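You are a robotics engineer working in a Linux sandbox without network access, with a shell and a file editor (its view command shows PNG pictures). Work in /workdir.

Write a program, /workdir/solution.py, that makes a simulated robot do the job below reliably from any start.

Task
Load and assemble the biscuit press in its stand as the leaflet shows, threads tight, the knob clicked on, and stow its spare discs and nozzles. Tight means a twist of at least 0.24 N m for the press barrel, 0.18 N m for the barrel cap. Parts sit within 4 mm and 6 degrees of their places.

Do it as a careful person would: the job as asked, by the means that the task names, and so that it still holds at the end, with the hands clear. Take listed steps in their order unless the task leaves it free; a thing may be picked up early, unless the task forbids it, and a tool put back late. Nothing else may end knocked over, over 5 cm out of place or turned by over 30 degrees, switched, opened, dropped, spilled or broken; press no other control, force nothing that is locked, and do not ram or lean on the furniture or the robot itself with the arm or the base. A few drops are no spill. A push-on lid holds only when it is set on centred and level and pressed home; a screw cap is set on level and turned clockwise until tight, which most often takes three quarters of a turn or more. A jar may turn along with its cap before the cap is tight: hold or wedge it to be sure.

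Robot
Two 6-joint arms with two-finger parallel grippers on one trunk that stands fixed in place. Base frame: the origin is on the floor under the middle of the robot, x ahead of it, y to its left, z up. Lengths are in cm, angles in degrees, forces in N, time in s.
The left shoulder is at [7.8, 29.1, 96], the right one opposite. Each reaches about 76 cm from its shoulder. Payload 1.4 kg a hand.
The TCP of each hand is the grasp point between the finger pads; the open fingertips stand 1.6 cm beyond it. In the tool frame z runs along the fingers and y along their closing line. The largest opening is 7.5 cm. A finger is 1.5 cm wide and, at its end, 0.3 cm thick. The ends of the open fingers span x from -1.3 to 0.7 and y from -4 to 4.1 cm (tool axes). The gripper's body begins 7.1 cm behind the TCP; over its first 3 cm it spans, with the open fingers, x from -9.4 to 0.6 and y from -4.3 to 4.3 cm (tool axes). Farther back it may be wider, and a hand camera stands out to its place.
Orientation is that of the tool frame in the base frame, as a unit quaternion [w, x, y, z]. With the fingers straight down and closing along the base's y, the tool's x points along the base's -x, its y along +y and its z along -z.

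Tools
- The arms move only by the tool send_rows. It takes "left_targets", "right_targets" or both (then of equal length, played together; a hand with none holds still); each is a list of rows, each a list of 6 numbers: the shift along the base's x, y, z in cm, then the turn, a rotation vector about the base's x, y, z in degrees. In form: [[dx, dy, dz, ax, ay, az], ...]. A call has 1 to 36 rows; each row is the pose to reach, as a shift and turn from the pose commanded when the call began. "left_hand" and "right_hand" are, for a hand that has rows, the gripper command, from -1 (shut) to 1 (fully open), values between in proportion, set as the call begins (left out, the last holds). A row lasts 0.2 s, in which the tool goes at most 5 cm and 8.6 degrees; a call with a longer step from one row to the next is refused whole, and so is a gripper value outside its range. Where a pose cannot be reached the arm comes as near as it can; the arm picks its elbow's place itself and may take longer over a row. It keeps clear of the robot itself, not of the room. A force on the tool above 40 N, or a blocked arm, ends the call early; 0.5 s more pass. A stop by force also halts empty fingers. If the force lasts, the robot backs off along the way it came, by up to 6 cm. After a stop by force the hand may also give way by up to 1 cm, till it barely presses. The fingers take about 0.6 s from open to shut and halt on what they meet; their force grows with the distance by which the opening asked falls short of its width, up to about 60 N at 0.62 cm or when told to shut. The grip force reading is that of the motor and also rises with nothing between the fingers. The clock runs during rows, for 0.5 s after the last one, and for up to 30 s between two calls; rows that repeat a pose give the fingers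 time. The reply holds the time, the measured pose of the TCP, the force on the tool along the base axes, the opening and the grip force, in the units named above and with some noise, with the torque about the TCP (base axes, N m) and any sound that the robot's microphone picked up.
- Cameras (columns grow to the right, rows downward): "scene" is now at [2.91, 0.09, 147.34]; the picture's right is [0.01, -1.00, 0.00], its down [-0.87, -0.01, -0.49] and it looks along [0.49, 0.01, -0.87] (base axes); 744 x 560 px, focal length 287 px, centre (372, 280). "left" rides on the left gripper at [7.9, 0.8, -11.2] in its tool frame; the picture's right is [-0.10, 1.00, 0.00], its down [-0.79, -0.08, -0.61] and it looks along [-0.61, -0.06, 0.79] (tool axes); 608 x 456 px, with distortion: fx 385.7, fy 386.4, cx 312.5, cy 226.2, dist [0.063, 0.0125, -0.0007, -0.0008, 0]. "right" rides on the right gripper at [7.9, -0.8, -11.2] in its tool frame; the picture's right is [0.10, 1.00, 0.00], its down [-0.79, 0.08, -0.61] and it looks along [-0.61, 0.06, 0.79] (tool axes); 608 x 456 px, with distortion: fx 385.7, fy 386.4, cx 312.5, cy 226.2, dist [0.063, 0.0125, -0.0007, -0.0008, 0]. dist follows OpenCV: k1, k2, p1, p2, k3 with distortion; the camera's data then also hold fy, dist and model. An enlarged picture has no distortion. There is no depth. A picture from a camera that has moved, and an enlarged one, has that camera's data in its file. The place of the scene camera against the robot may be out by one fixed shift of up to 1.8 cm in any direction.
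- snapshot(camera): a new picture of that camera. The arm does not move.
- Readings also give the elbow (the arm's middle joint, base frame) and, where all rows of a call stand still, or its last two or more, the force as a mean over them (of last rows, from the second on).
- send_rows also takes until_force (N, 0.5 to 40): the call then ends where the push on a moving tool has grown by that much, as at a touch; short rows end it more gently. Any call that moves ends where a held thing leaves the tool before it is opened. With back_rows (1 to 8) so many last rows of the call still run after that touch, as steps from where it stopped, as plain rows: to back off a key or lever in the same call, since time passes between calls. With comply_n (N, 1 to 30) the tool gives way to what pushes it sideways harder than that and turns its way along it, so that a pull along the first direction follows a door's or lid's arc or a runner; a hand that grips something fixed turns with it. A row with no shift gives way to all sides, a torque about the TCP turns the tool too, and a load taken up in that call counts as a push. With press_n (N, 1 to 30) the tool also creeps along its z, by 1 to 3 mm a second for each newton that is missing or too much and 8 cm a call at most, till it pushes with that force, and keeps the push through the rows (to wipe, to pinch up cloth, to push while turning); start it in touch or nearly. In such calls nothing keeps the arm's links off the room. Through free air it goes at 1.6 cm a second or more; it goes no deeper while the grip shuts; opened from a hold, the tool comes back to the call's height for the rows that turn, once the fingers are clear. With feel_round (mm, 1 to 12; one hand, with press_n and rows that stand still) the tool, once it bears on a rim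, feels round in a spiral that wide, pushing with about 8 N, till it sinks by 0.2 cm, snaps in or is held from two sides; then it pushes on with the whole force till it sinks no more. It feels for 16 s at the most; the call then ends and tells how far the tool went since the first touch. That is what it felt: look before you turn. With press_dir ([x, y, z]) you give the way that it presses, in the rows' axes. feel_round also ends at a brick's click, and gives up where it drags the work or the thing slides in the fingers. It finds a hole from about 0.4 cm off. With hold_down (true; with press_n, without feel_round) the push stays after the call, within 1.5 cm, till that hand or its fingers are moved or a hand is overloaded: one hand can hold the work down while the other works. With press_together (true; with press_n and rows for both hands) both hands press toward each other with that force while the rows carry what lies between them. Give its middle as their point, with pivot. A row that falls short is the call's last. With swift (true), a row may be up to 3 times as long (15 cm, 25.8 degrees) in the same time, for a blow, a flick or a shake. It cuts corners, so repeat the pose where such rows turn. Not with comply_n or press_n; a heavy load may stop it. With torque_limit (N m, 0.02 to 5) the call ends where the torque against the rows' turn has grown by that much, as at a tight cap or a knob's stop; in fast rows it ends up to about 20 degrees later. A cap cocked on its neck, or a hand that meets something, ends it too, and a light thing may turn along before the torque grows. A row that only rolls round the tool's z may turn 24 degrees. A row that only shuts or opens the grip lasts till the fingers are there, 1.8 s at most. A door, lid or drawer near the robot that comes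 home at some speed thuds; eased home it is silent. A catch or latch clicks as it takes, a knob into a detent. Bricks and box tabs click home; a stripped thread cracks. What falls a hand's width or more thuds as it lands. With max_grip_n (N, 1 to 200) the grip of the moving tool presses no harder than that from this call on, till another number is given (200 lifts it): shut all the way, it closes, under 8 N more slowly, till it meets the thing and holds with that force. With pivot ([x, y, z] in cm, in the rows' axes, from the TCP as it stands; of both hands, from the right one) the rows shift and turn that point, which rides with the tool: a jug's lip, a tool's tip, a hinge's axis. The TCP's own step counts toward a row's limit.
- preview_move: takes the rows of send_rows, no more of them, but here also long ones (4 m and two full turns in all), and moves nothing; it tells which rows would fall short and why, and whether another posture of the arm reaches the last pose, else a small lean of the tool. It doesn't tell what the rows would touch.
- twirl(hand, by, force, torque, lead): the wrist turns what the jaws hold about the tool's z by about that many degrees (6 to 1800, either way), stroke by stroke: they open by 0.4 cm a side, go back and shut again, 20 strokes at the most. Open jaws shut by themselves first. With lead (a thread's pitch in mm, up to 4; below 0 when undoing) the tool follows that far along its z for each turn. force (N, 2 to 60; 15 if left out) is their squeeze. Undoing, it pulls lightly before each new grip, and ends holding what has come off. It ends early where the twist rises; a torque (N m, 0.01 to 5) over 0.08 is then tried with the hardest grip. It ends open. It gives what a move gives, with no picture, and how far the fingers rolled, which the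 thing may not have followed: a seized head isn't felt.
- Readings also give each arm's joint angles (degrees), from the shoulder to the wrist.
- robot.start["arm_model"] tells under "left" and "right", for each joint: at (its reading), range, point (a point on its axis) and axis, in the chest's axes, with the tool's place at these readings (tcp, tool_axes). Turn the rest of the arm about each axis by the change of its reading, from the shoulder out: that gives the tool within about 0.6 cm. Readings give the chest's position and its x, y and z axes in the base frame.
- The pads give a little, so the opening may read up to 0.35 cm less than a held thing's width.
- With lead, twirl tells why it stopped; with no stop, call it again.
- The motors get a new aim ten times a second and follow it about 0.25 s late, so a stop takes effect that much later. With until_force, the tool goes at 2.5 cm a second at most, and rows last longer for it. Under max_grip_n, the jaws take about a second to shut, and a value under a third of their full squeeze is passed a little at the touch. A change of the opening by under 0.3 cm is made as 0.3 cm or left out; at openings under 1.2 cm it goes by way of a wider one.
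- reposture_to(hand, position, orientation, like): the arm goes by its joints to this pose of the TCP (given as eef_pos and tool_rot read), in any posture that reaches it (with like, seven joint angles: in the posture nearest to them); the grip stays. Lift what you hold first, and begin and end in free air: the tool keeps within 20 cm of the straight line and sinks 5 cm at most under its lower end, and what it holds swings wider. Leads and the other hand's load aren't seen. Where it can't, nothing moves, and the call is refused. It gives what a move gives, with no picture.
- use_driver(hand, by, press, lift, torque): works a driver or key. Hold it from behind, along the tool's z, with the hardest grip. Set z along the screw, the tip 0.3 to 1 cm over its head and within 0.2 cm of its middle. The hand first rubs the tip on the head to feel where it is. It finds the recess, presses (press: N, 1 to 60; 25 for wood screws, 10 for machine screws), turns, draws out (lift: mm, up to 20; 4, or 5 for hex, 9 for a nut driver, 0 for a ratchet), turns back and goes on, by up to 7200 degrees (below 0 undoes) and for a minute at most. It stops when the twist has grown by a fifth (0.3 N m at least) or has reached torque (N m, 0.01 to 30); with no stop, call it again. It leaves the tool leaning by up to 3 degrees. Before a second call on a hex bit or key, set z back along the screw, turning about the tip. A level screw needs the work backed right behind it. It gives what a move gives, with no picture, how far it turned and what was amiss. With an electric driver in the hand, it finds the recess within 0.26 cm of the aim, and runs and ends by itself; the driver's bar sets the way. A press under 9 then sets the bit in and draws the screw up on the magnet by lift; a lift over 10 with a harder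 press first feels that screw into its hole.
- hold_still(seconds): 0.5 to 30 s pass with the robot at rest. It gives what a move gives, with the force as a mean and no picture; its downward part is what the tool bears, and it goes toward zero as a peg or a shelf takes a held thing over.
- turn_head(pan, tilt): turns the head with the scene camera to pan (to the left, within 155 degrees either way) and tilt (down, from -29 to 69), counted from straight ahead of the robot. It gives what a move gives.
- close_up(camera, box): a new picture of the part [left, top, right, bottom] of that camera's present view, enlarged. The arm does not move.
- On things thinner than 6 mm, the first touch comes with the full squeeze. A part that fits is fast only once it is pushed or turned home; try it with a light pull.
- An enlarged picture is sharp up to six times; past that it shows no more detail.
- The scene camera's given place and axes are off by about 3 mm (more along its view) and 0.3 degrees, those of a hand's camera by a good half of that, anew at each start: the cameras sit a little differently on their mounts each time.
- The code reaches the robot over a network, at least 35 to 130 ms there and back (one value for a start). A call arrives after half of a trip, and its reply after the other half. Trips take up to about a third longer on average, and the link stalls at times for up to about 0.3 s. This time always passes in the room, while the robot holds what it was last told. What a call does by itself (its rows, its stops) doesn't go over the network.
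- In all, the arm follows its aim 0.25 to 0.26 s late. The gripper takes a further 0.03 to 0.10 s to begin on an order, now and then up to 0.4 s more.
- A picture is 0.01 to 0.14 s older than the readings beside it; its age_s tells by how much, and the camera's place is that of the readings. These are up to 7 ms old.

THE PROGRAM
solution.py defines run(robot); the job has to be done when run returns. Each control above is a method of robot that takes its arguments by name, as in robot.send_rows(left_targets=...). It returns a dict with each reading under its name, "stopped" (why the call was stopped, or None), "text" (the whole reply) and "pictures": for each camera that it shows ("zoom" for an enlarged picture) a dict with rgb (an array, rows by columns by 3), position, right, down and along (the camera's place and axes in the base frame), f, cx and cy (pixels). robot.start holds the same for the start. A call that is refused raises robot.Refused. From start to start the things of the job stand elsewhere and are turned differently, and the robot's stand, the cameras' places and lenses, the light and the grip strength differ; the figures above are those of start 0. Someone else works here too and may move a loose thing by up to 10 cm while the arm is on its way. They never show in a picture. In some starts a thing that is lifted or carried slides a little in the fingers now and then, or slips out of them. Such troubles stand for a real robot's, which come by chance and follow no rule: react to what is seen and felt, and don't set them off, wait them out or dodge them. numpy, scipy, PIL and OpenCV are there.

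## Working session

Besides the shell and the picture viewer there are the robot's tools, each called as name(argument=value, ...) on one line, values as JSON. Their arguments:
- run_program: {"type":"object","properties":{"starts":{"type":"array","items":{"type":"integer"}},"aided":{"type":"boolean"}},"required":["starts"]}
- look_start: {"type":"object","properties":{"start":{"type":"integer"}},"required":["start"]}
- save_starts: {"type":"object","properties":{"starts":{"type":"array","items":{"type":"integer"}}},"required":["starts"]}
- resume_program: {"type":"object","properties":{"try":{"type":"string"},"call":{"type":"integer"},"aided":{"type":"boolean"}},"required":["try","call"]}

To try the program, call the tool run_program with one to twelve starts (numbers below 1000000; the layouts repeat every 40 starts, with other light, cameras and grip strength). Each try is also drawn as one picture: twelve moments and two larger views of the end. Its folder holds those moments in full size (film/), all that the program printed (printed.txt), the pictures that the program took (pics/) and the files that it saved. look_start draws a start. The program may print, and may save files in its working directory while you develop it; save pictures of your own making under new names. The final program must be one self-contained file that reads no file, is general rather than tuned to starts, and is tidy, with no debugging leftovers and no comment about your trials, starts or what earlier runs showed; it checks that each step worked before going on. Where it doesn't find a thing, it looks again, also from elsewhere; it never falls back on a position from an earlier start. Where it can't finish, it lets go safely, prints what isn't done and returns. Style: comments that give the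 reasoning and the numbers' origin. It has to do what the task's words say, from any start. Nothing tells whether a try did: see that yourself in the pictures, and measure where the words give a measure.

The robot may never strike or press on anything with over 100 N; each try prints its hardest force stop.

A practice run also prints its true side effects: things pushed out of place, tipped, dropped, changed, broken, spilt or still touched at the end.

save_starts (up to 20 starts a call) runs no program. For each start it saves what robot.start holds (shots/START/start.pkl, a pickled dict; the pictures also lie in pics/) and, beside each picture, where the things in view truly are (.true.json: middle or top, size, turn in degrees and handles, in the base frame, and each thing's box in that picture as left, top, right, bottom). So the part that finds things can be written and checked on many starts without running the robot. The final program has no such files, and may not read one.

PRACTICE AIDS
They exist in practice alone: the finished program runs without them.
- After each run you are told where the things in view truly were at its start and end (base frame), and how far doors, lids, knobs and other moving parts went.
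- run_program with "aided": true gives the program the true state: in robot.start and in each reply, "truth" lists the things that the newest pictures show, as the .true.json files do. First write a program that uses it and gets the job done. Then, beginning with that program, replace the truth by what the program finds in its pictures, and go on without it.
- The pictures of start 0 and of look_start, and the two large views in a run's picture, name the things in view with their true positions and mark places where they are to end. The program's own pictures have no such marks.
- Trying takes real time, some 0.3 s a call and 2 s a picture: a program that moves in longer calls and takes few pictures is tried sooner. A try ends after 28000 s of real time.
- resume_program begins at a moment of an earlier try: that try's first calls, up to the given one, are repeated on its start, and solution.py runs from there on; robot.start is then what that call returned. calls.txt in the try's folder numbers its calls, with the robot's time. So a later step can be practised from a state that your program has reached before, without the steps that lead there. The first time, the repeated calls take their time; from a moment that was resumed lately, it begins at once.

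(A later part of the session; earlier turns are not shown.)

```bash
cd /workdir; cat src/c_vision.py src/d_parts.py
```

```text
# ---------------------------------------------------------------------------
# Vision. A part's model is projected into a picture and moved until its edges
# lie on edges of the picture that have the right colours on both sides.
# ---------------------------------------------------------------------------

# Hue as (log R/G, log B/G) less that of the table top, which takes out the light's and the
# camera's cast; then the spread toward grey, where glare and shade move it, and across that.
GREY = (0.11, 0.03)
HUES = {
    "table": ((0.0, 0.0), 0.05, 0.05),
    "wood": ((0.32, -0.32), 0.145, 0.06),
    "grey": ((0.09, 0.04), 0.07, 0.06),
    "white": ((0.12, 0.01), 0.06, 0.06),
    "glass": ((0.08, 0.04), 0.07, 0.05),
    "steel": ((0.02, 0.0), 0.13, 0.10),
    "teal": ((-0.78, 0.06), 0.33, 0.09),
    "red": ((1.05, -0.1), 0.38, 0.18),
    "dough": ((0.23, -0.5), 0.15, 0.065),
    "veiled": ((0.195, -0.33), 0.14, 0.035),        # dough, bare or behind the barrel's wall
    "yellow": ((0.27, -1.15), 0.35, 0.12),
    "blue": ((-0.26, 0.48), 0.24, 0.11),
}


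def camera_pose(shot):
    axes = np.array([shot["right"], shot["down"], shot["along"]]).T
    return pose(shot["position"], Rotation.from_matrix(axes).as_matrix())


class Picture:
    def __init__(self, shot, table_hue=None, shrink=1):
        self.shot, self.pose = shot, camera_pose(shot)
        self.focal = np.array([shot["f"], shot.get("fy", shot["f"])]) / shrink
        self.centre = np.array([shot["cx"], shot["cy"]]) / shrink - 0.5     # pixel indices count from its middle
        self.dist = np.array(shot.get("dist", np.zeros(5)), float)
        rgb = cv2.resize(np.asarray(shot["rgb"], np.float32), None, fx=1 / shrink, fy=1 / shrink, interpolation=cv2.INTER_AREA)
        self.rgb = cv2.GaussianBlur(rgb, (0, 0), 0.8)
        self.size = np.array(self.rgb.shape[1::-1])
        logs = np.log(self.rgb + 6)
        hue = logs[..., [0, 2]] - logs[..., [1]]
        self.table_hue, table_light = self.balance(hue, logs[..., 1], table_hue)
        self.hue, self.light = hue - self.table_hue, logs[..., 1] - table_light
        self.maps, self.shrunk = {}, {1: self}

    @staticmethod
    def balance(hue, light, guess):
        """Hue and brightness of the table top: the pale green nearest to the guess, or the greenest one."""
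        bright = light[::4, ::4] > np.percentile(light[::4, ::4], 90) - 0.8
        hue, light = hue[::4, ::4][bright], light[::4, ::4][bright]
        if guess is None:
            counts, edges, _ = np.histogram2d(*hue.T, bins=64, range=[(-0.32, 0.32)] * 2)
            counts = cv2.GaussianBlur(counts, (0, 0), 1.5)
            modes = np.argwhere((counts == cv2.dilate(counts, np.ones((5, 5)))) & (counts > 0.06 * counts.max()))
            guess = edges[modes[np.argmin(modes @ (2, 1))]] + 0.005
        for _ in range(4):
            weight = np.exp(-0.5 * ((hue - guess) ** 2).sum(1) / 0.025 ** 2) + 1e-9
            guess = weight @ hue / weight.sum()
        return guess.astype(np.float32), float(weight @ light / weight.sum())

    def coarse(self, body):
        """This picture shrunk until the body is some 50 pixels across, for searching."""
        radius = np.ptp(body.corners, axis=0).max() / 2 * self.focal[0] / norm(body.pose[:3, 3] - self.pose[:3, 3])
        shrink = 4 if radius > 110 else 2 if radius > 45 else 1
        if shrink not in self.shrunk:
            self.shrunk[shrink] = Picture(self.shot, self.table_hue, shrink)
        self.shrunk[shrink].pose = self.pose
        return self.shrunk[shrink]

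    def likeness(self, material):
        """How well each pixel's colour suits a material, from 0 to 1."""
        if material not in self.maps:
            if material == "black":
                like = np.clip((-0.3 - self.light) / 0.3, 0, 1) * (norm(self.hue - (0.17, 0.07), axis=2) < 0.3)
            elif material == "mirror":      # polished steel takes on any colour that is near it
                like = 0.6 + 0.4 * self.likeness("steel")
            elif material == "hollow":      # the inside of a nozzle is dark, unless light comes in from below
                like = 0.7 + 0.3 * self.likeness("black")
            elif material == "thread":      # white ridges on clear plastic: lighter than all that is near them
                lighter = cv2.GaussianBlur(self.light, (0, 0), 1) - cv2.GaussianBlur(self.light, (0, 0), 9)
                like = np.clip(lighter / 0.1, 0, 1) * (norm(self.hue - HUES["white"][0], axis=2) < 0.15)
            else:
                mean, along, across = HUES[material]
                a = unit(np.subtract(mean, GREY))
                off = (self.hue - np.float32(mean)) @ np.float32([a / along, [a[1] / across, -a[0] / across]]).T
                like = np.exp(-(off ** 2).sum(2) ** 2 / 16)
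                if norm(mean) < 0.2:        # as neutral as the black fingers, but far brighter
                    like *= np.clip((self.light + (1.3 if material == "steel" else 0.9)) / 0.3, 0, 1)
                else:                       # deep shade has no hue to go by
                    like = np.maximum(like, 0.5 * np.clip((-1.1 - self.light) / 0.4, 0, 1))
                if material == "white":
                    like *= np.clip(0.7 + self.light * 1.2, 0.7, 1)
            self.maps[material] = like.astype(np.float32)
        return self.maps[material]

    def project(self, points):
        """Pixels of points given in the camera's frame."""
        x, y = (points[..., :2] / np.maximum(points[..., 2:], 0.5)).T
        k1, k2, p1, p2, k3 = self.dist
        r2 = np.minimum(x * x + y * y, 2)
        scale = 1 + r2 * (k1 + r2 * (k2 + r2 * k3))
        return np.array([x * scale + 2 * p1 * x * y + p2 * (r2 + 2 * x * x),
                         y * scale + 2 * p2 * x * y + p1 * (r2 + 2 * y * y)]).T * self.focal + self.centre

    def pixel(self, points):
        return self.project(apply(inv(self.pose), points))

    def rays(self, pixels):
        """Unit rays through pixels, in the camera's frame."""
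        flat = (np.array(pixels, float).reshape(-1, 1, 2) - self.centre) / self.focal
        flat = cv2.undistortPoints(flat, np.eye(3), self.dist)[:, 0]
        return unit(np.c_[flat, np.ones(len(flat))])

    def at_height(self, pixels, z):
        rays = self.rays(pixels) @ self.pose[:3, :3].T
        return self.pose[:3, 3] + rays * (z - self.pose[2, 3]) / np.minimum(rays[:, 2:], -0.05)


def sample(image, pixels):
    pixels = np.ascontiguousarray(pixels, np.float32)
    return cv2.remap(image, pixels, None, cv2.INTER_LINEAR, borderMode=cv2.BORDER_REPLICATE)


def spread(shift, turn):
    """A pose's covariance from standard deviations of its shift (cm) and turn (degrees)."""
    return np.diag(np.r_[np.ones(3) * shift, np.ones(3) * turn] ** 2)


EXACT = spread(1e-3, 1e-3)


class Body:
    """A shape at a pose. A held one rides with the camera, so the camera's error does not move it."""

    def __init__(self, solids, T, held=False):
        self.solids, self.pose, self.held = solids, T, held
        self.corners = np.vstack([solid.corners for solid in solids])


def cast(placed, rays):
    """For rays from the camera and (solids, pose in the camera's frame) pairs:
    the distance, the pair's index, the material and the normal of the nearest hit."""
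    depth, owner = np.full(len(rays), np.inf), np.full(len(rays), -1)
    material, normal = np.full(len(rays), "", "U8"), np.zeros((len(rays), 3))
    for index, (solids, T) in enumerate(placed):
        eye, local = inv(T)[:3, 3], rays @ T[:3, :3]
        for solid in solids:
            to_middle = solid.middle - eye
            near = np.flatnonzero(to_middle @ to_middle - (local @ to_middle) ** 2 < solid.radius ** 2)
            if len(near):
                distance, facing = solid.hit(eye, local[near])
                wins = distance < depth[near]
                near = near[wins]
                depth[near], owner[near], material[near] = distance[wins], index, solid.material
                normal[near] = facing[wins] @ T[:3, :3].T
    return depth, owner, material, normal


class Outline:
    """The visible edge points of the first placed body, with the material on either side of each."""

    def __init__(self, picture, placed, most=600):
        solids, T = placed[0]
        spacing = max(4 * norm(T[:3, 3]) / picture.focal[0], 0.12)
        points, tangents, smooth = edge_samples(solids, inv(T)[:3, 3], spacing)
        points, tangents = apply(T, points), tangents @ T[:3, :3].T
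        pixels = picture.project(points)
        keep = (points[:, 2] > 3) & (pixels > 5).all(1) & (pixels < picture.size - 6).all(1)
        self.framed = keep.mean()
        points, tangents, smooth, pixels = points[keep], tangents[keep], smooth[keep], pixels[keep]
        across = unit(np.cross(points, tangents))
        normals = unit(picture.project(points + 0.01 * across) - pixels)
        along = unit(picture.project(points + 0.01 * tangents) - pixels)
        normals = unit(normals - along * (normals * along).sum(1, keepdims=True))

        # One ray to each point tells whether it is in sight; one to either side what borders on it.
        reach, offset = norm(points, axis=1), 1.6 / picture.focal[0]
        rays = unit(np.vstack([unit(points) + side * offset * across for side in (-1, 1, 0)]))
        depth, owner, material, facing = (a.reshape(3, len(points), *a.shape[1:]) for a in cast(placed, rays))
        in_sight = depth[2] > reach - 0.08
        covered = (depth[:2] < reach - np.where(owner[:2] == 0, np.where(smooth, 2.0, 0.8), 0.15)).any(0)
        own = (owner[:2] == 0) & (depth[:2] < reach + 0.8)
        crease = ((facing[0] * facing[1]).sum(1) < 0.7) | ~own.all(0) | (material[0] != material[1])
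        keep = np.flatnonzero(in_sight & ~covered & own.any(0) & crease)
        self.length = len(keep) * spacing
        keep = keep[np.linspace(0, len(keep) - 1, min(most, len(keep))).astype(int)]
        self.points, self.pixels, self.normals, self.material = points[keep], pixels[keep], normals[keep], material[:2, keep]
        # A mere change of shading is a weaker clue than a change of colour.
        self.weight = np.where(self.material[0] == self.material[1], 0.4, 1.0)

    def colour_match(self, picture, pixels):
        """How well the colours beside the given places (points x trials x 2) suit each edge point."""
        match = np.ones(pixels.shape[:2], np.float32)
        for first, second in set(zip(*self.material)):
            rows = (self.material[0] == first) & (self.material[1] == second)
            for side, this, other in ((-1, first, second), (1, second, first)):
                beside = pixels[rows] + 2.2 * side * self.normals[rows, None]
                if this and (this, other) != ("glass", "thread"):
                    match[rows] *= 0.15 + 0.85 * sample(picture.likeness(this), beside)
                elif other not in ("mirror", "hollow", "glass"):
                    match[rows] *= 1 - 0.7 * sample(picture.likeness(other), beside)
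        return match

    def contrast(self, picture, pixels):
        """Strength of the picture's edge across the outline at the given places; 1 is a faint edge."""
        n = self.normals[:, None]
        t = n[..., ::-1] * (1, -1)
        step = sum(sample(picture.rgb, pixels + 0.7 * n + k * t) - sample(picture.rgb, pixels - 0.7 * n + k * t)
                   for k in (-1.5, 0, 1.5))
        return norm(step, axis=2) / (0.1 * sample(picture.rgb, pixels).mean(2) + 5)

    def candidates(self, picture, window):
        """Up to three edges of the picture along each point's normal: their offsets and merits."""
        offsets = np.arange(-window, window + 0.1, 0.5)
        pixels = self.pixels[:, None] + offsets[:, None] * self.normals[:, None]
        strength = self.contrast(picture, pixels)
        before, here, after = strength[:, :-2], strength[:, 1:-1], strength[:, 2:]
        merit = ((here > before) & (here >= after)) * here ** 2 / (1 + here ** 2) * self.colour_match(picture, pixels[:, 1:-1])
        exact = offsets[1:-1] + 0.25 * (before - after) / np.minimum(before - 2 * here + after, -1e-6)
        best = np.argsort(-merit, axis=1)[:, :3]
        return np.take_along_axis(exact, best, 1), np.take_along_axis(merit, best, 1)

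    def best_shift(self, picture, radius):
        """The shift of the whole outline (pixels) at which it suits the picture best, and how well."""
        shift = np.zeros(2)
        for span, pitch in ((radius, max(2.5, radius / 20)), (2, 1.0)):
            grid = np.arange(-span, span + 0.1, pitch)
            shifts = shift + np.stack(np.meshgrid(grid, grid), -1).reshape(-1, 2)
            pixels = self.pixels[:, None] + shifts
            strength = self.contrast(picture, pixels) ** 2
            merit = self.weight @ (strength / (1 + strength) * self.colour_match(picture, pixels))
            shift = shifts[np.argmax(merit)]
        return shift, merit.max() / self.weight.sum()


class Fit:
    """The most likely poses of a body and of the camera, given a picture and how sure both were before.
    score: the share of the body's visible outline that the picture bears out; evenness: how the outline's worse half
    compares with that; seen: the outline's length in cm; framed: the share of the body that lies within the picture."""

    def __init__(self, picture, body, covariance, others, camera_covariance=EXACT):
        self.picture, self.body, self.others, self.start = picture, body, others, (picture.pose, body.pose)
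        self.prior = self.information = np.linalg.inv(block_diag(camera_covariance, covariance))
        self.state, self.score, self.evenness, self.seen, self.framed = np.zeros(12), 0.0, 0.0, 0.0, 0.0

    @property
    def camera(self):
        return nudged(self.start[0], self.state[:6])

    @property
    def camera_covariance(self):
        return np.linalg.inv(self.information)[:6, :6]

    @property
    def pose(self):
        return nudged(self.start[1], self.state[6:])

    def placed(self):
        views = inv(self.camera), inv(self.start[0])
        return [(b.solids, views[b.held] @ T) for b, T in [(self.body, self.pose)] + [(b, b.pose) for b in self.others]]

    def jacobian(self, picture, P, directions):
        """Pixels that each point moves along its direction for a unit change of the state."""
        R = self.camera[:3, :3]
        pull = picture.focal[0] / P[:, 2:] * np.c_[directions, -(directions * P[:, :2]).sum(1) / P[:, 2]]
        arms = P, P - apply(inv(self.camera), self.pose[:3, 3])
        camera, body = (np.c_[pull @ R.T, np.radians(np.cross(arm, pull) @ R.T)] for arm in arms)
        return np.c_[-camera, body]

    def slide(self, reach):
        """Slides the whole outline up to reach (cm) across the picture to where it suits best."""
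        picture = self.picture.coarse(self.body)
        outline = Outline(picture, self.placed(), 110)
        if len(outline.points) >= 8:
            shift, self.score = outline.best_shift(picture, reach * picture.focal[0] / outline.points[:, 2].mean())
            J = np.array([self.jacobian(picture, outline.points, np.tile(d, (len(outline.points), 1))).mean(0) for d in np.eye(2)])
            self.state += np.linalg.solve(self.prior + J.T @ J, J.T @ shift - self.prior @ self.state)
        return self

    def refine(self):
        coarse = self.picture.coarse(self.body)
        for picture, window, widths in ((coarse, 8, (4, 3, 2, 1.5)), (coarse, 4, (2, 1.5, 1)),
                                        (self.picture, 6, (3, 2, 1.5, 1)), (self.picture, 3, (1, 0.7, 0.7, 0.6))):
            outline = Outline(picture, self.placed())
            self.score, self.seen, self.framed = 0.0, outline.length, outline.framed
            if len(outline.points) < 8:
                break
            J, change = self.jacobian(picture, outline.points, outline.normals), np.zeros(12)
            offsets, merits = outline.candidates(picture, window)
            for width in widths:
                vote = merits * np.exp(-0.5 * ((offsets - (J @ change)[:, None]) / width) ** 2)
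                share = vote / (vote.sum(1, keepdims=True) + 0.15)
                trust = share.sum(1) * outline.weight / max(width, 1.0) ** 2
                target = (share * offsets).sum(1) / (share.sum(1) + 1e-9)
                self.information = self.prior + J.T @ (J * trust[:, None])
                change = np.linalg.solve(self.information, J.T @ (trust * target) - self.prior @ self.state)
            self.state += change
            support = (merits * (np.abs(offsets - (J @ change)[:, None]) < 1.3)).max(1)
            self.score = support @ outline.weight / outline.weight.sum()
            centred = outline.pixels - outline.pixels.mean(0)
            halves = np.array_split(np.argsort(centred @ np.linalg.svd(centred, full_matrices=False)[2][0]), 2)
            self.evenness = min(np.average(support[half], weights=outline.weight[half]) for half in halves) / (self.score + 1e-6)
        self.score *= np.sqrt(self.colour_share(0))
        return self

    def colour_share(self, index):
        """How well the colours suit the body within its outline (index 0), or bare table around it (index -1)."""
        placed = self.placed()
        pixels = self.picture.project(apply(placed[0][1], self.body.corners))
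        margin = 0.2 * np.ptp(pixels, axis=0) * (index < 0)
        low, high = np.clip([pixels.min(0) - margin, pixels.max(0) + margin], 0, self.picture.size - 1)
        grid = np.stack(np.meshgrid(*np.linspace(low, high, 22).T), -1).reshape(-1, 2)
        _, owner, material, _ = cast(placed, self.picture.rays(grid))
        like = [sample(self.picture.likeness(m or "table"), grid[None, (owner == index) & (material == m)])[0]
                for m in set(material[owner == index]) - {"glass", "thread"}]
        return np.concatenate(like + [np.full(12, 0.6)]).mean()     # a few pixels alone tell little


def track(picture, body, covariance, others, reach, camera_covariance=EXACT, if_moved=None):
    """Fits a body where it is thought to be and, in case it has moved, up to reach (cm) from there.
    The second fit can be caught by a shadow or a print, so it has to be clearly the better one to count."""
    near = Fit(picture, body, covariance, others, camera_covariance).refine()
    far = Fit(picture, body, covariance if if_moved is None else if_moved, others, camera_covariance).slide(reach).refine()
    return far if far.score > 1.15 * near.score + 0.01 else near

# ---------------------------------------------------------------------------
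# The things of the job. Sizes are measured from enlarged camera pictures. A
# part's z axis points up as it sits in the press; its origin is at its foot.
# ---------------------------------------------------------------------------

BOARD = 2.2     # the stand's top face, above the table
SOCKET, SLOTS, PEGS = (-5.8, 0), ((2.5, 2.4), (2.5, -2.4)), ((8.3, 2.4), (8.3, -2.4))
PEDESTAL, BLOCK_SLOTS = (-3.8, 0), ((3.5, 2.2), (3.5, -2.2))
DISC_RADIUS = 2.2


def slot_walls(x, y, floor):
    return [wall for side in (-1, 1) for wall in (
        block("wood", (x, y + side * 0.55, floor + 0.8), (5.4, 0.4, 1.6)),
        block("wood", (x + side * 2.465, y, floor + 0.8), (0.47, 0.7, 1.6)))]


def stand_solids():
    hexagon = dict(bore=2.87, at=SOCKET, sides=6, bore_sides=6)
    solids = [block("wood", (0, 0, BOARD - 0.9), (20.96, 9.5, 1.8)),
              turned("wood", BOARD, BOARD + 0.6, 3.52, edges="b", **hexagon),
              turned("grey", BOARD + 0.6, BOARD + 0.62, 3.52, edges="t", **hexagon)]
    for slot, peg in zip(SLOTS, PEGS):
        solids += slot_walls(*slot, BOARD) + [turned("wood", BOARD, BOARD + 0.8, 0.83, at=peg),
                                              turned("wood", BOARD + 0.8, BOARD + 1.17, 0.83, 0.55, at=peg, edges="ft")]
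    return solids


def block_solids():
    return [block("wood", (0, 0, 0.6), (14, 8, 1.2)), turned("wood", 1.2, 2.2, 1.3, at=PEDESTAL, edges=""),
            *slot_walls(*BLOCK_SLOTS[0], 1.2), *slot_walls(*BLOCK_SLOTS[1], 1.2)]


def finger_solids(opening):
    """Both fingers and the gripper's body, in the tool frame. A finger is a tapering plate,
    given by z, front edge, back edge and thickness of five sections."""
    sections = ((1.6, 0.68, -0.69, 0.15), (-1.09, 0.57, -2.68, 0.74), (-2.56, 0.72, -3.56, 1.16),
                (-4.52, 0.7, -4.77, 2.01), (-6.2, 0.7, -6.5, 2.4))
    solids = [block("black", (-4.3, 0, -9), (10.4, 18, 5.8))]
    solids[0].lines = []
    for side in (-1, 1):
        corners = np.array([[(x, side * (opening / 2 + 0.04 + y), z) for x, y in ((front, thick), (back, 0), (front, 0), (back, 0.5 * thick))]
                            for z, front, back, thick in sections])
        for k in range(4):
            solids.append(hull("black", corners[k:k + 2].reshape(-1, 3)))
            # The edges that stand out against the table as the hand's camera sees them.
            solids[-1].lines = [corners[k:k + 2, 0]] * (k < 3) + [corners[k:k + 2, 1]] * (k < 2) + [corners[0, 1:3]] * (k == 0)
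    return solids


class Part(Body):
    """colour: the material to search for, and mark: its height on the part.
    grip: height on the axis that the pads close on; reach: how far the fingertips go past that point.
    width: the opening there; squeeze: the grip force in N; give: how much less the opening may read.
    period: the turn about z after which the part looks the same (0 if it is round)."""

    def __init__(self, name, solids, colour, mark, grip=0.0, reach=0.0, width=0.0, squeeze=25, give=0.4, period=0, two_sided=False):
        super().__init__(solids, None)
        self.name, self.colour, self.mark, self.period, self.two_sided = name, colour, mark, period, two_sided
        self.grip, self.reach, self.width, self.squeeze, self.give = grip, reach, width, squeeze, give
        self.height, self.radius = self.corners[:, 2].max(), norm(self.corners[:, :2], axis=1).max()
        self.laid_out = pose()      # how it lies on the table at the start
        self.carrier = None         # what it lies on, if that is not the table
        self.seat = None            # its pose in the stand's frame, once it is in place
        self.not_at = []            # places where a close look did not find it
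        self.done = False           # whether its step of the leaflet is finished

    @property
    def middle(self):
        return apply(self.pose, Z * self.height / 2)

    @property
    def tilt(self):
        return angle(self.pose[:3, 2], Z)


def make_parts():
    def disc(colour):
        return Part(f"{colour} disc", [turned(colour, 0, 0.4, DISC_RADIUS - 0.02)], colour, 0.4, 0.2, 0.2, 4.4, two_sided=True)

    def nozzle(name):
        return Part(name, [turned("mirror", 0, 1.29, 1.25), turned("mirror", 1.29, 3.8, 1.25, 0.54, bore=0.44, edges="ft"),
                           turned("hollow", 3.7, 3.78, 0.44, edges="")], "steel", 2.6, 0.9, 0.55, 2.5)

    parts = [
        Part("stand", stand_solids(), "wood", BOARD, period=360),
        Part("drying block", block_solids(), "wood", 1.2, period=360),
        Part("saucer", [turned("white", 0, 1.1, 2.8, 4.2, bore=2.6, edges="t")], "white", 0.8),
        Part("ring", [turned("teal", 0, 0.4, 2.8, bore=1.8, sides=6), turned("teal", 0.4, 1.6, 2.8, bore=2.3, sides=6)],
             "teal", 1.2, 1.3, 0.35, 5.6, period=60),
        Part("cap", [turned("teal", 0, 1.5, 2.7, bore=0.48)], "teal", 1.2, 0.9, 0.6, 5.4),
        Part("barrel", [turned("glass", 0.01, 10, 2.2, bore=2.0, edges="f"), turned("teal", 1.3, 2.0, 2.23, bore=2.15, edges="bt"),
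                        *(turned("thread", *ends, 2.28, bore=2.16, edges="bt") for ends in ((0, 0.57), (9.5, 9.95)))],
             "teal", 1.65, 8.6, 1.0, 4.4),
        # Soft food keeps a dent from about 7 N on, and a light grip comes out 2 to 3 N harder than asked.
        Part("dough", [turned("dough", 0, 1.2, 1.67, 1.75, edges="bf"), turned("dough", 1.2, 3.65, 1.75, edges="f"),
                       turned("dough", 3.65, 4.85, 1.75, 1.67, edges="ft")],
             "dough", 3.5, 3.3, 0.8, 3.5, squeeze=3, give=1.0, two_sided=True),
        Part("plunger", [turned("white", 0, 0.67, 1.9), turned("mirror", 0.67, 9.07, 0.4, edges="ft"),
                         turned("mirror", 9.07, 9.2, 0.4, 0.28, edges="t")], "white", 0.6, 8.0, 1.2, 0.8),
        Part("knob", [turned("white", 0, 1.57, 1.08, 1.14, edges="bf"), turned("white", 1.57, 2.52, 1.8),
                      turned("white", 2.52, 2.72, 1.8, 1.6, edges="ft"), turned("white", 2.72, 2.9, 1.6, 1.35, edges="t")],
             "white", 2.5, 2.1, 0.8, 3.6),
        disc("red"), disc("blue"), disc("yellow"), nozzle("first nozzle"), nozzle("second nozzle")]
    parts = {part.name: part for part in parts}
    parts["barrel"].laid_out, parts["dough"].laid_out = resting_poses(parts["barrel"])[1], pose(0.4 * Z)
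    for name in ("saucer", "red disc", "blue disc", "yellow disc"):     # found by way of the dough and the drying block
        parts[name].laid_out = None
        parts["dough" if name == "saucer" else name].carrier = parts["saucer" if name == "saucer" else "drying block"]
    return parts


def on_edge(x, y, floor):
    """A disc standing in a slot that runs along x."""
    return pose((x, y + 0.2, floor + DISC_RADIUS), about(0, 90))


def resting_poses(part):
    """The ways a round part can lie on a flat top at the origin: one for each long edge of its profile."""
    radii = part.corners[:, 0] if part.period else norm(part.corners[:, :2], axis=1)
    profile = np.c_[np.r_[radii, -radii], np.tile(part.corners[:, 2], 2)].round(3)
    outline, poses = ConvexHull(profile), []
    lengths = norm(np.diff(profile[outline.simplices], axis=1)[:, 0], axis=1)
    for length, (out, up, offset) in sorted(zip(lengths, outline.equations), key=lambda edge: -edge[0]):
        if out > -1e-6 and length > 0.9 and not (part.two_sided and up > 0.99):
            R = about(1, np.degrees(np.arctan2(out, -up)))
            if all(angle(R[:, 2], T[:3, 2]) > 8 for T in poses):
                poses.append(pose((-R[0, 2] * part.mark, 0, -offset), R))
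    return sorted(poses, key=lambda T: -T[2, 2])
```

```bash
cd /workdir; cat src/e_arm.py src/f_plan.py
```

```text
# ---------------------------------------------------------------------------
# Arms. Moves are planned in joint angles, because the joints' friction and the
# errors of their readings both belong to single joints.
# ---------------------------------------------------------------------------

# Link lengths and joint ranges as robot.start["arm_model"] gives them.
UPPER_ARM, FOREARM, WRIST, HAND = 26.4, np.array([24.5, 0, 6]), 7.4, np.array([4.4, 0, 16.63])
LOWEST = np.array([-148, -88, 2, -88, 2, -118.0])
HIGHEST = np.array([173, 118, 175, 88, 178, 118.0])
DOWN = np.diag([-1.0, 1, -1])
PARKED = np.array([-45, 0, 95, 80, 90, 0.0])    # swung outward, clear of the head camera's view of the table
# Friction makes each joint stop this many degrees short of its aim, moving up and moving down.
DRAG = np.array([[0.35, 1.55, 0.75, 1.2, 1.05, 0.85], [0.35, 1.75, 1.45, 1.15, 1.05, 0.85]])
STIFFNESS = np.array([1.4, 1.4, 1.4, 0.42, 0.175, 0.175])       # N m for each degree that a joint trails its aim
FULL_OPENING = 7.5
TIP = np.array([0, 0, 1.6])     # midway between the fingertips' ends, in the tool frame


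class Failure(Exception):
    """A step did not work out."""


class Stopped(Failure):
    """The robot ended a move early."""


class Link:
    """The robot, with its latest readings at hand."""

    def __init__(self, robot):
        self.robot, self.reading = robot, dict(robot.start)

    def call(self, control, **arguments):
        try:
            reply = getattr(self.robot, control)(**arguments)
        except self.robot.Refused as refusal:
            raise Failure(f"the robot refused a call: {refusal}") from refusal
        self.reading.update(reply)
        return reply


class Arm:
    def __init__(self, link, name):
        self.link, self.name, self.side = link, name, 1 if name == "right" else -1
        self.base = np.array(link.reading["chest position"]) + (6, -30 * self.side, 0)
        self.aim, self.drag = self.joints, DRAG.copy()
        shot, q = link.reading["pictures"][name], self.read("tool_rot")
        self.mount = inv(pose(self.read("eef_pos"), Rotation.from_quat(np.roll(q, -1)).as_matrix())) @ camera_pose(shot)
        self.mount_doubt = spread(0.16, 0.15)
        # What the readings miss: an offset for each joint, a shift of the whole arm against the
        # head camera, and a small remainder that holds only near the posture of the last picture.
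        self.error = np.zeros(15)
        self.doubt = np.diag(np.r_[[2.5] * 6, [1.0] * 3, [0.15] * 3, [0.3] * 3] ** 2)
        self.looked_from = self.joints
        self.load, self.hold = None, None       # the part in the hand, and its pose in the tool frame
        self.taken_from, self.held_width = None, 0.0

    def read(self, key):
        return np.array(self.link.reading[f"{self.name}_{key}"], float)

    @property
    def joints(self):
        return np.delete(self.read("joint angles"), 2)

    @property
    def opening(self):
        return float(self.read("opening"))

    @property
    def touches(self):
        """Whether the hand bears on something. In free air the upward force reads within 1.2 N of zero."""
        return self.read("contact_force")[2] > 1.6

    def chain(self, q):
        """Elbow, wrist and tool pose for joint angles (or an array of them), taken at face value."""
        q0, q1, q2, q3, q4, q5 = np.moveaxis(q, -1, 0)
        turret = about(2, self.side * q0)
        elbow = self.base + turret @ (2 * X) + turret @ about(1, q1) @ (UPPER_ARM * Z)
        wrist = elbow + turret @ about(1, q1 + q2 - 90) @ FOREARM
        pitch = turret @ about(1, q1 + q2 + q3 - 180)
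        R = pitch @ about(0, self.side * (90 - q4)) @ about(2, -self.side * q5) @ DOWN
        return elbow, wrist, pose(wrist - pitch @ (WRIST * Z) + R @ HAND, R)

    def tool(self, q=None, error=None):
        """Where the tool truly is at these readings."""
        q, error = self.joints if q is None else q, self.error if error is None else error
        return nudged(self.chain(q + error[:6])[2], np.r_[error[6:9], 0, 0, 0] + error[9:])

    def solve(self, T):
        """The readings at which the tool truly is at T (NaN out of reach); undoes tool()."""
        T = nudged(T, -np.r_[self.error[6:9], 0, 0, 0] - self.error[9:])
        x, y, z = np.moveaxis(T[..., :3, 3] - T[..., :3, :3] @ HAND - self.base, -1, 0)
        azimuth = np.degrees(np.arctan2(y, x))
        M = about(2, -azimuth) @ T[..., :3, :3] @ DOWN
        pitch, roll = np.arctan2(M[..., 0, 2], M[..., 2, 2]), np.arctan2(M[..., 1, 0], M[..., 1, 1])
        out, up = np.hypot(x, y) - 2 + WRIST * np.sin(pitch), z + WRIST * np.cos(pitch)
        span, forearm = np.hypot(out, up), norm(FOREARM)
        with np.errstate(invalid="ignore"):
            q1 = np.arctan2(out, up) - np.arccos((UPPER_ARM ** 2 + span ** 2 - forearm ** 2) / (2 * UPPER_ARM * span))
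            q2 = np.arccos((span ** 2 - UPPER_ARM ** 2 - forearm ** 2) / (2 * UPPER_ARM * forearm))
        q2 = q2 + np.arctan2(FOREARM[2], FOREARM[0])
        q4 = np.pi / 2 + self.side * np.arcsin(np.clip(M[..., 1, 2], -1, 1))
        q = [self.side * np.radians(azimuth), q1, q2, pitch + np.pi - q1 - q2, q4, -self.side * roll]
        return np.degrees(np.stack(q, -1)) - self.error[:6]

    # -- learning the errors from pictures --

    def camera(self):
        """The hand camera's pose, its covariance, and how the pose depends on the errors."""
        kept = np.exp(-norm((self.joints - self.looked_from) / (40, 40, 40, 60, 60, 120)))
        fade = np.r_[np.ones(9), np.full(6, kept)]
        self.error, self.doubt = self.error * fade, self.doubt * np.outer(fade, fade)
        self.doubt[9:, 9:] += spread(0.15, 0.3) * (1 - kept ** 2) + spread(0.02, 0.04)
        self.looked_from = self.joints
        T = self.tool() @ self.mount
        H = np.array([step_between(T, self.tool(error=self.error + 0.01 * e) @ self.mount) for e in np.eye(15)]).T * 100
        return T, H @ self.doubt @ H.T, H

    def learn(self, expected, found, found_covariance):
        T, covariance, H = expected
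        gain = self.doubt @ H.T @ np.linalg.inv(covariance)
        self.error = self.error + gain @ step_between(T, found)
        self.doubt = self.doubt - gain @ (covariance - found_covariance) @ gain.T

    # -- moving --

    def play(self, aims, opening=None, **options):
        """Sends joint aims as rows, with more rows between them where a step would be too long."""
        if opening is not None:
            options[f"{self.name}_hand"] = float(np.clip(2 * opening / FULL_OPENING - 1, -1, 1))
        rows, last = [], self.aim
        for aim in aims:
            tenths = self.chain(np.linspace(last, aim, 11))[2]
            steps = np.array([step_between(a, b) for a, b in zip(tenths, tenths[1:])]) * 10
            count = int(max(norm(steps[:, :3], axis=1).max() / 4.5, norm(steps[:, 3:], axis=1).max() / 8)) + 1
            rows += list(np.linspace(last, aim, count + 1)[1:])
            last = aim
        for first in range(0, len(rows), 36):
            start, batch = self.chain(self.aim)[2], np.array(rows[first:first + 36])
            targets = [step_between(start, T).tolist() for T in self.chain(batch)[2]]
            reply = self.link.call("send_rows", **{f"{self.name}_targets": targets}, **options)
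            self.aim = batch[-1]
            if reply["stopped"]:
                self.reset_aim()
                raise Stopped(f"the {self.name} arm was stopped: {reply['stopped']}")
        return reply

    def reset_aim(self):
        """Rows count from the commanded pose, which gets uncertain by a stop or a row that falls short; this commands a known one."""
        self.aim = self.joints
        T = self.chain(self.aim)[2]
        with suppress(Failure):
            self.link.call("reposture_to", hand=self.name, position=T[:3, 3].tolist(), like=self.read("joint angles").tolist(),
                           orientation=np.roll(Rotation.from_matrix(T[:3, :3]).as_quat(), 1).tolist())

    def lead(self, direction):
        """How far ahead of the joints the aim has to be for them to move that way."""
        return np.where(direction > 0, self.drag[0], self.drag[1]) * np.sign(direction)

    def rest(self, q):
        """The aim in the middle of the friction's dead band, where the joints stick firmly at q."""
        return q + (self.drag[0] - self.drag[1]) / 2

    def strain(self, q, force):
        """How far the aim has to lie beyond the joint angles q for the TCP to push with a force."""
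        levers = np.degrees(self.chain(q + 0.01 * np.eye(6))[2][:, :3, 3] - self.chain(q)[2][:3, 3])       # in metres
        return levers @ force / STIFFNESS

    def hardest_push(self, q):
        """The downward force at which the aim leads the TCP by 13 cm; not much later the arm counts as blocked."""
        return 13 * 20 / norm((self.chain(q + self.strain(q, -20 * Z))[2] - self.chain(q)[2])[:3, 3])

    def bear_down(self, path, force, **options):
        """Takes the joints from the first point of a path through the others, pushing straight down, and keeps the push."""
        aims = [q + self.lead(np.sign(q - before)) + self.strain(q, -force * Z) for before, q in zip(path, path[1:])]
        return self.play(aims + aims[-1:] * 2, **options)

    def follow(self, path, **options):
        """Takes the joints through a path, each led by its drag in the direction that it moves.
        What the joints miss at its end corrects the drag for the next move, unless something holds them up."""
        aims, at, way = [], self.joints, np.zeros(6)
        for q in path:
            moving = np.abs(q - at) > 0.06
            way = np.where(moving, np.sign(q - at), way)
            lead = np.where(way == 0, self.rest(np.zeros(6)), self.lead(way))
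            if not aims:
                aims.append(at + lead)
            at = np.where(moving, q, at)
            aims.append(at + lead)
        reply = self.play(aims + [aims[-1]] * 2 + [self.rest(at)], **options)
        if not self.touches:
            short = np.clip((at - self.joints) * way, -0.4, 0.4)
            self.drag = np.clip(self.drag + 0.6 * short * np.array([way > 0, way < 0]), 0.4 * DRAG, 1.3 * DRAG + 0.3)
        return reply

    def line(self, T, pitch=1.5, **options):
        """Takes the tool straight to T, by pitch (cm) a row."""
        start = self.tool()
        step = step_between(start, T)
        count = int(max(norm(step[:3]) / pitch, norm(step[3:]) / 5)) + 1
        path = self.solve(np.array([nudged(start, step * (k + 1) / count) for k in range(count)]))
        if np.isnan(path).any():
            raise Failure(f"the {self.name} arm cannot reach that far")
        return self.follow(path, **options)

    def by_wrist(self, q, point, goal):
        """q with the wrist's joints changed so that a point of the tool comes over goal, at much the same height."""
        def place(joints):
            return apply(self.tool(joints), point) * (1, 1, 0.6)
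        J = np.array([place(q + e) - place(q) for e in np.eye(6)[3:]]).T
        miss = np.r_[goal[:2] - place(q)[:2], 0]
        return q + np.r_[0, 0, 0, np.linalg.solve(J.T @ J + np.diag([0.002, 0.002, 0.02]), J.T @ miss)]

    def settle(self, T, point=TIP, tolerance=(0.06, 0.12)):
        """Creeps up on T until a point of the tool is within tolerance, sideways and in height. The big joints
        move in jerks of a millimetre or two, so the last bit is left to the wrist."""
        goal = apply(T, point)
        for _ in range(7):
            miss = goal - apply(self.tool(), point)
            if norm(miss[:2]) > 0.3 or abs(miss[2]) > tolerance[1] or norm(step_between(self.tool(), T)[3:]) > 1.2:
                self.line(T)
            elif norm(miss[:2]) > tolerance[0]:
                self.follow([self.by_wrist(self.joints, point, goal)])
            else:
                return
        if norm(goal - apply(self.tool(), point)) > 0.8:
            self.reset_aim()
            raise Failure(f"the {self.name} hand does not get where it should")

    def set_fingers(self, opening, force=200):
        self.play([self.aim] * (7 if opening == 0 else 3), opening, max_grip_n=force)

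# ---------------------------------------------------------------------------
# Planning: how to hold a part, and how to get there without touching anything.
# ---------------------------------------------------------------------------

# Balls (x, y, z, radius) that cover the hand in the tool frame, with a margin on all but the fingers.
FINGER_BALLS = np.array([(0.55, 0.14, 1.45, 0.16), (-0.6, 0.14, 1.45, 0.16), (0.45, 0.2, 0.6, 0.25), (-1.2, 0.2, 0.6, 0.25),
                         (0.35, 0.3, -0.6, 0.35), (-2.0, 0.3, -0.6, 0.35), (0.1, 0.7, -2.4, 0.7), (-2.8, 0.6, -2.4, 0.7),
                         (-0.3, 1.1, -4.8, 1.1), (-2.4, 1.0, -4.8, 1.1), (-4.5, 0.9, -4.8, 1.1)])
HAND_BALLS = np.array([(x, y, -8.9, 2.6) for x in (-7.7, -4.4, -1.1) for y in (-2.8, 0, 2.8)]
                      + [(x, y, -7.4, 1.0) for x in (-9.2, 0.4) for y in (-4.2, 4.2)]
                      + [(-4.4, 0, -13, 4.5), (-4.4, 0, -18, 5.0), (8.4, 0, -12.2, 2.9), (5.2, 0, -13, 1.8), (2, 0, -13.3, 1.8)])
# The robot's mounting plate overhangs the table. Its front edge, underside and top, as preview_move shows them:
PLATE_EDGE, PLATE_BOTTOM, PLATE_TOP = 16.0, 79.5, 85.5
LEAN = 0.5      # the leaflets lean back by this much for each cm of height


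def drawn_up(tool, height):
    """A tool pose raised by so much: straight up or, near the robot, along the fingers and out from under its plate."""
    along = tool[..., :3, 2] / np.minimum(tool[..., 2:3, 2], -0.7)
    return pose(height * np.where(tool[..., :1, 3] < PLATE_EDGE + 8, along, Z)) @ tool


def gaps_to_robot(points, shoulder):
    """How far points are from the robot's plate and from one of its shoulders."""
    to_plate = np.hypot(np.maximum(points[..., 0] - PLATE_EDGE, 0), points[..., 2] - points[..., 2].clip(PLATE_BOTTOM, PLATE_TOP))
    local = points - shoulder
    to_shoulder = np.hypot(np.maximum(norm(local[..., :2], axis=-1) - 6.3, 0), local[..., 2] - local[..., 2].clip(-10, 2))
    return np.minimum(to_plate, to_shoulder)


def hand_balls(opening):
    fingers = FINGER_BALLS + (0, opening / 2, 0, 0)
    return np.vstack([fingers, fingers * (1, -1, 1, 1), HAND_BALLS])


def load_balls(part, hold):
    """Balls round the corners of a part that sits at pose hold in the tool frame."""
    corners = np.vstack([solid.corners[::2] for solid in part.solids] + [Z * part.height / 2])
    return np.c_[apply(hold, corners), np.full(len(corners), 0.05)]


def arm_balls(arm, q, balls):
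    """Centres and radii of the hand's balls and of three round the forearm, at each set of joint angles."""
    elbow, wrist, _ = arm.chain(q + arm.error[:6])
    links = np.stack([wrist + share * (elbow - wrist) for share in (0, 0.3, 0.6)], 1) + arm.error[6:9]
    centres = np.concatenate([apply(arm.tool(q), balls[:, :3]), links], 1)
    return centres.reshape(-1, 3), np.tile(np.r_[balls[:, 3], 5.5, 5, 5], len(q))


def gaps_to(body, centres, radii):
    """How far each ball is from a body; only roughly if that is more than 3 cm."""
    local = apply(inv(body.pose), centres)
    gaps = norm(np.maximum(np.maximum(body.corners.min(0) - local, local - body.corners.max(0)), 0), axis=1) - radii
    near = np.flatnonzero(gaps < 3)
    if len(near):
        exact = np.min([(local[near] @ s.planes[:, :3].T - s.planes[:, 3]).max(1) for s in body.solids], axis=0)
        gaps[near] = np.maximum(exact - radii[near], np.where(gaps[near] > -radii[near], gaps[near], -np.inf))
    return gaps


class Room:
    """Everything a hand has to keep clear of."""
    CELL, CORNER, SHAPE = 0.5, np.array([5.0, -75.0]), (190, 320)       # a map of the table top

    def __init__(self, parts):
        self.parts, self.table = parts, None
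        self.backdrop = np.full(self.SHAPE, 50.0)       # distance to the foot of the leaflets and the wall
        self.bare = np.zeros(self.SHAPE)                # distance to the nearest spot that is not bare table
        self.beyond = np.zeros(self.SHAPE)              # distance beyond the table's edge
        self.busy = {}                                  # balls round an arm that stays at its work, by arm

    def look_up(self, chart, xy):
        cells = ((xy - self.CORNER) / self.CELL + 0.5).astype(int)
        return chart[np.clip(cells[..., 0], 0, self.SHAPE[0] - 1), np.clip(cells[..., 1], 0, self.SHAPE[1] - 1)]

    def bodies(self, *left_out):
        return [p for p in self.parts.values() if p.pose is not None and not p.held and p not in left_out]

    def gaps_to_backdrop(self, points):
        return self.look_up(self.backdrop, points[..., :2] - LEAN * (points[..., 2:] - self.table) * (1, 0))

    def open_view(self, arm, tools, points):
        """By how many degrees the lines of sight from a hand's camera to points pass the robot and the leaflets."""
        eyes = (tools @ arm.mount)[..., None, :3, 3]
        sights = np.linspace(0.05, 0.7, 9)[:, None] * (points[..., None, :] - eyes)
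        gaps = np.minimum(gaps_to_robot(eyes + sights, arm.base), self.gaps_to_backdrop(eyes + sights))
        return np.degrees(gaps / norm(sights, axis=-1)).min(-1)

    def clearance(self, arm, q, balls, bodies):
        """The least gap between the arm, at each set of joint angles, and the room."""
        centres, radii = arm_balls(arm, q, balls)
        gaps = np.minimum(centres[:, 2] - self.table, self.gaps_to_backdrop(centres)) - radii
        for body in bodies:
            gaps = np.minimum(gaps, gaps_to(body, centres, radii))
        for other in self.busy.keys() - {arm}:
            gaps = np.minimum(gaps, (cdist(centres, self.busy[other][0]) - self.busy[other][1]).min(1) - radii)
        gaps = gaps.reshape(len(q), -1).min(1)
        # The robot keeps 0.5 cm between the hand and its own plate and shoulder, and judges that by the joints' aims.
        for joints in (q + DRAG[0] * (0, 1, 1, 0, 0, 0), q + arm.error[:6]):
            own = gaps_to_robot(apply(arm.chain(joints)[2], balls[:, :3]), arm.base) - balls[:, 3]
            gaps = np.minimum(gaps, (own.min(1) - 0.6) / 2)
        return gaps

    def cost(self, arm, poses, balls, bodies, margin=0.6):
        """How awkward each tool pose is: inf if out of reach or colliding, else from 0 up."""
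        q = arm.solve(poses.reshape(-1, 4, 4))
        slack = np.nan_to_num(np.minimum(q - LOWEST, HIGHEST - q), nan=-1.0)
        slack[:, 2] -= 22       # near full stretch the elbow has to turn far for the smallest move
        cost, fine = np.full(len(q), np.inf), slack.min(1) > 3
        if fine.any():
            gap = self.clearance(arm, q[fine], balls, bodies)
            low = apply(poses.reshape(-1, 4, 4)[fine], HAND_BALLS[:, :3])[..., 2] - HAND_BALLS[:, 3] - self.table
            cost[fine] = (np.where(gap > 0, 0, np.inf) + (np.clip(1 - gap / margin, 0, 1)) ** 2
                          + np.clip(1 - low.min(1) / 4, 0, 1) * 2      # things of other jobs are up to 4 cm high
                          + (np.clip(1 - slack[fine] / (15, 15, 30, 12, 15, 15), 0, 1) ** 2).sum(1) * 2)
        return cost.reshape(poses.shape[:-2])

    def route(self, arm, goal, balls, bodies):
        """Joint angles that lead to goal clear of the room: straight, or over one or two points higher up."""
        start, scale = arm.joints, np.array([1, 1, 0.8, 0.5, 0.4, 0.25])
        at_ends = self.clearance(arm, np.array([start, goal]), balls, bodies)

        def passable(points):
            q = np.vstack([np.linspace(a, b, int(np.abs((b - a) * scale).max() / 1.5) + 2) for a, b in zip(points, points[1:])])
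            way = np.r_[0, np.cumsum(norm(np.diff(arm.chain(q)[2][:, :3, 3], axis=0), axis=1))]
            needed = np.minimum(1.5, np.minimum(at_ends[0] + 0.25 * way, at_ends[1] + 0.25 * (way[-1] - way)) - 0.2)
            return (self.clearance(arm, q, balls, bodies) > needed).all()

        if passable([start, goal]):
            return [goal]
        random = np.random.default_rng(0)
        for size in (0.5, 1, 2):
            shares = random.uniform(-0.1, 1.1, (60, 1)).clip(0, 1)
            vias = start + shares * (goal - start) + size * random.normal((0, -10, -2, 4, 0, 0), (7, 8, 10, 12, 8, 14), (60, 6))
            vias = np.vstack([vias] + [arm.solve(lifted(arm.tool(q), size * h)) for q in (start, goal) for h in (4, 7, 10)])
            vias = vias[((vias > LOWEST + (2, 2, 22, 2, 2, 2)) & (vias < HIGHEST - 2)).all(1)]
            vias = vias[self.clearance(arm, vias, balls, bodies) > 1.5] if len(vias) else vias
            firsts = [v for v in vias if passable([start, v, v])]
            options = [[v] for v in firsts] + [[v, w] for v in firsts[-12:] for w in vias[-12:]]
            options.sort(key=lambda o: norm(np.diff([start, *o, goal], axis=0) * scale, axis=1).sum() + 10 * len(o))
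            for option in options:
                if passable([start, *option, goal]):
                    return [*option, goal]
        return None


def rim_grips(part, tilt, heights=None):
    """Tool poses in a part's frame that close across its axis, tilted about the closing line by up to so
    many degrees from straight down its axis. Returns them, a cost that prefers deep grips, and the opening."""
    R = about(2, 90) @ about(1, np.arange(-tilt, tilt + 1, 7.5)) @ DOWN        # closing along x, across the ring's flats
    grips, costs = [], []
    for height in heights or [part.grip]:
        for share in (1, 0.6, 0.3) if part.reach > 0.5 and height == part.grip else (1,):
            # The pads widen backward, so the middle of a deep grip lies behind the TCP.
            grips.append(pose(Z * height + R @ (np.array([0.3, 0, 1]) * part.reach * share - TIP), R))
            costs.append(np.full(len(R), 3 * (1 - share) + (height != part.grip)))
    return np.concatenate(grips), np.concatenate(costs), part.width


def face_grips(disc):
    """Tool poses in a disc's frame that pinch it by its faces, the tips 0.3 cm short of its centre."""
    R = np.array([about(1, -90) @ about(2, turn) for turn in (90, -90)])
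    return pose(Z * disc.grip - R @ (TIP + 0.3 * Z), R), np.zeros(2), disc.height


def likenesses(part):
    """The turns after which a part is the same: about its axis and, if it is two-sided, end over end."""
    spins = upright((0, 0, 0), np.arange(0, 360, part.period or 10))
    return np.concatenate([spins, spins @ pose(Z * part.height, about(0, 180))]) if part.two_sided else spins
```

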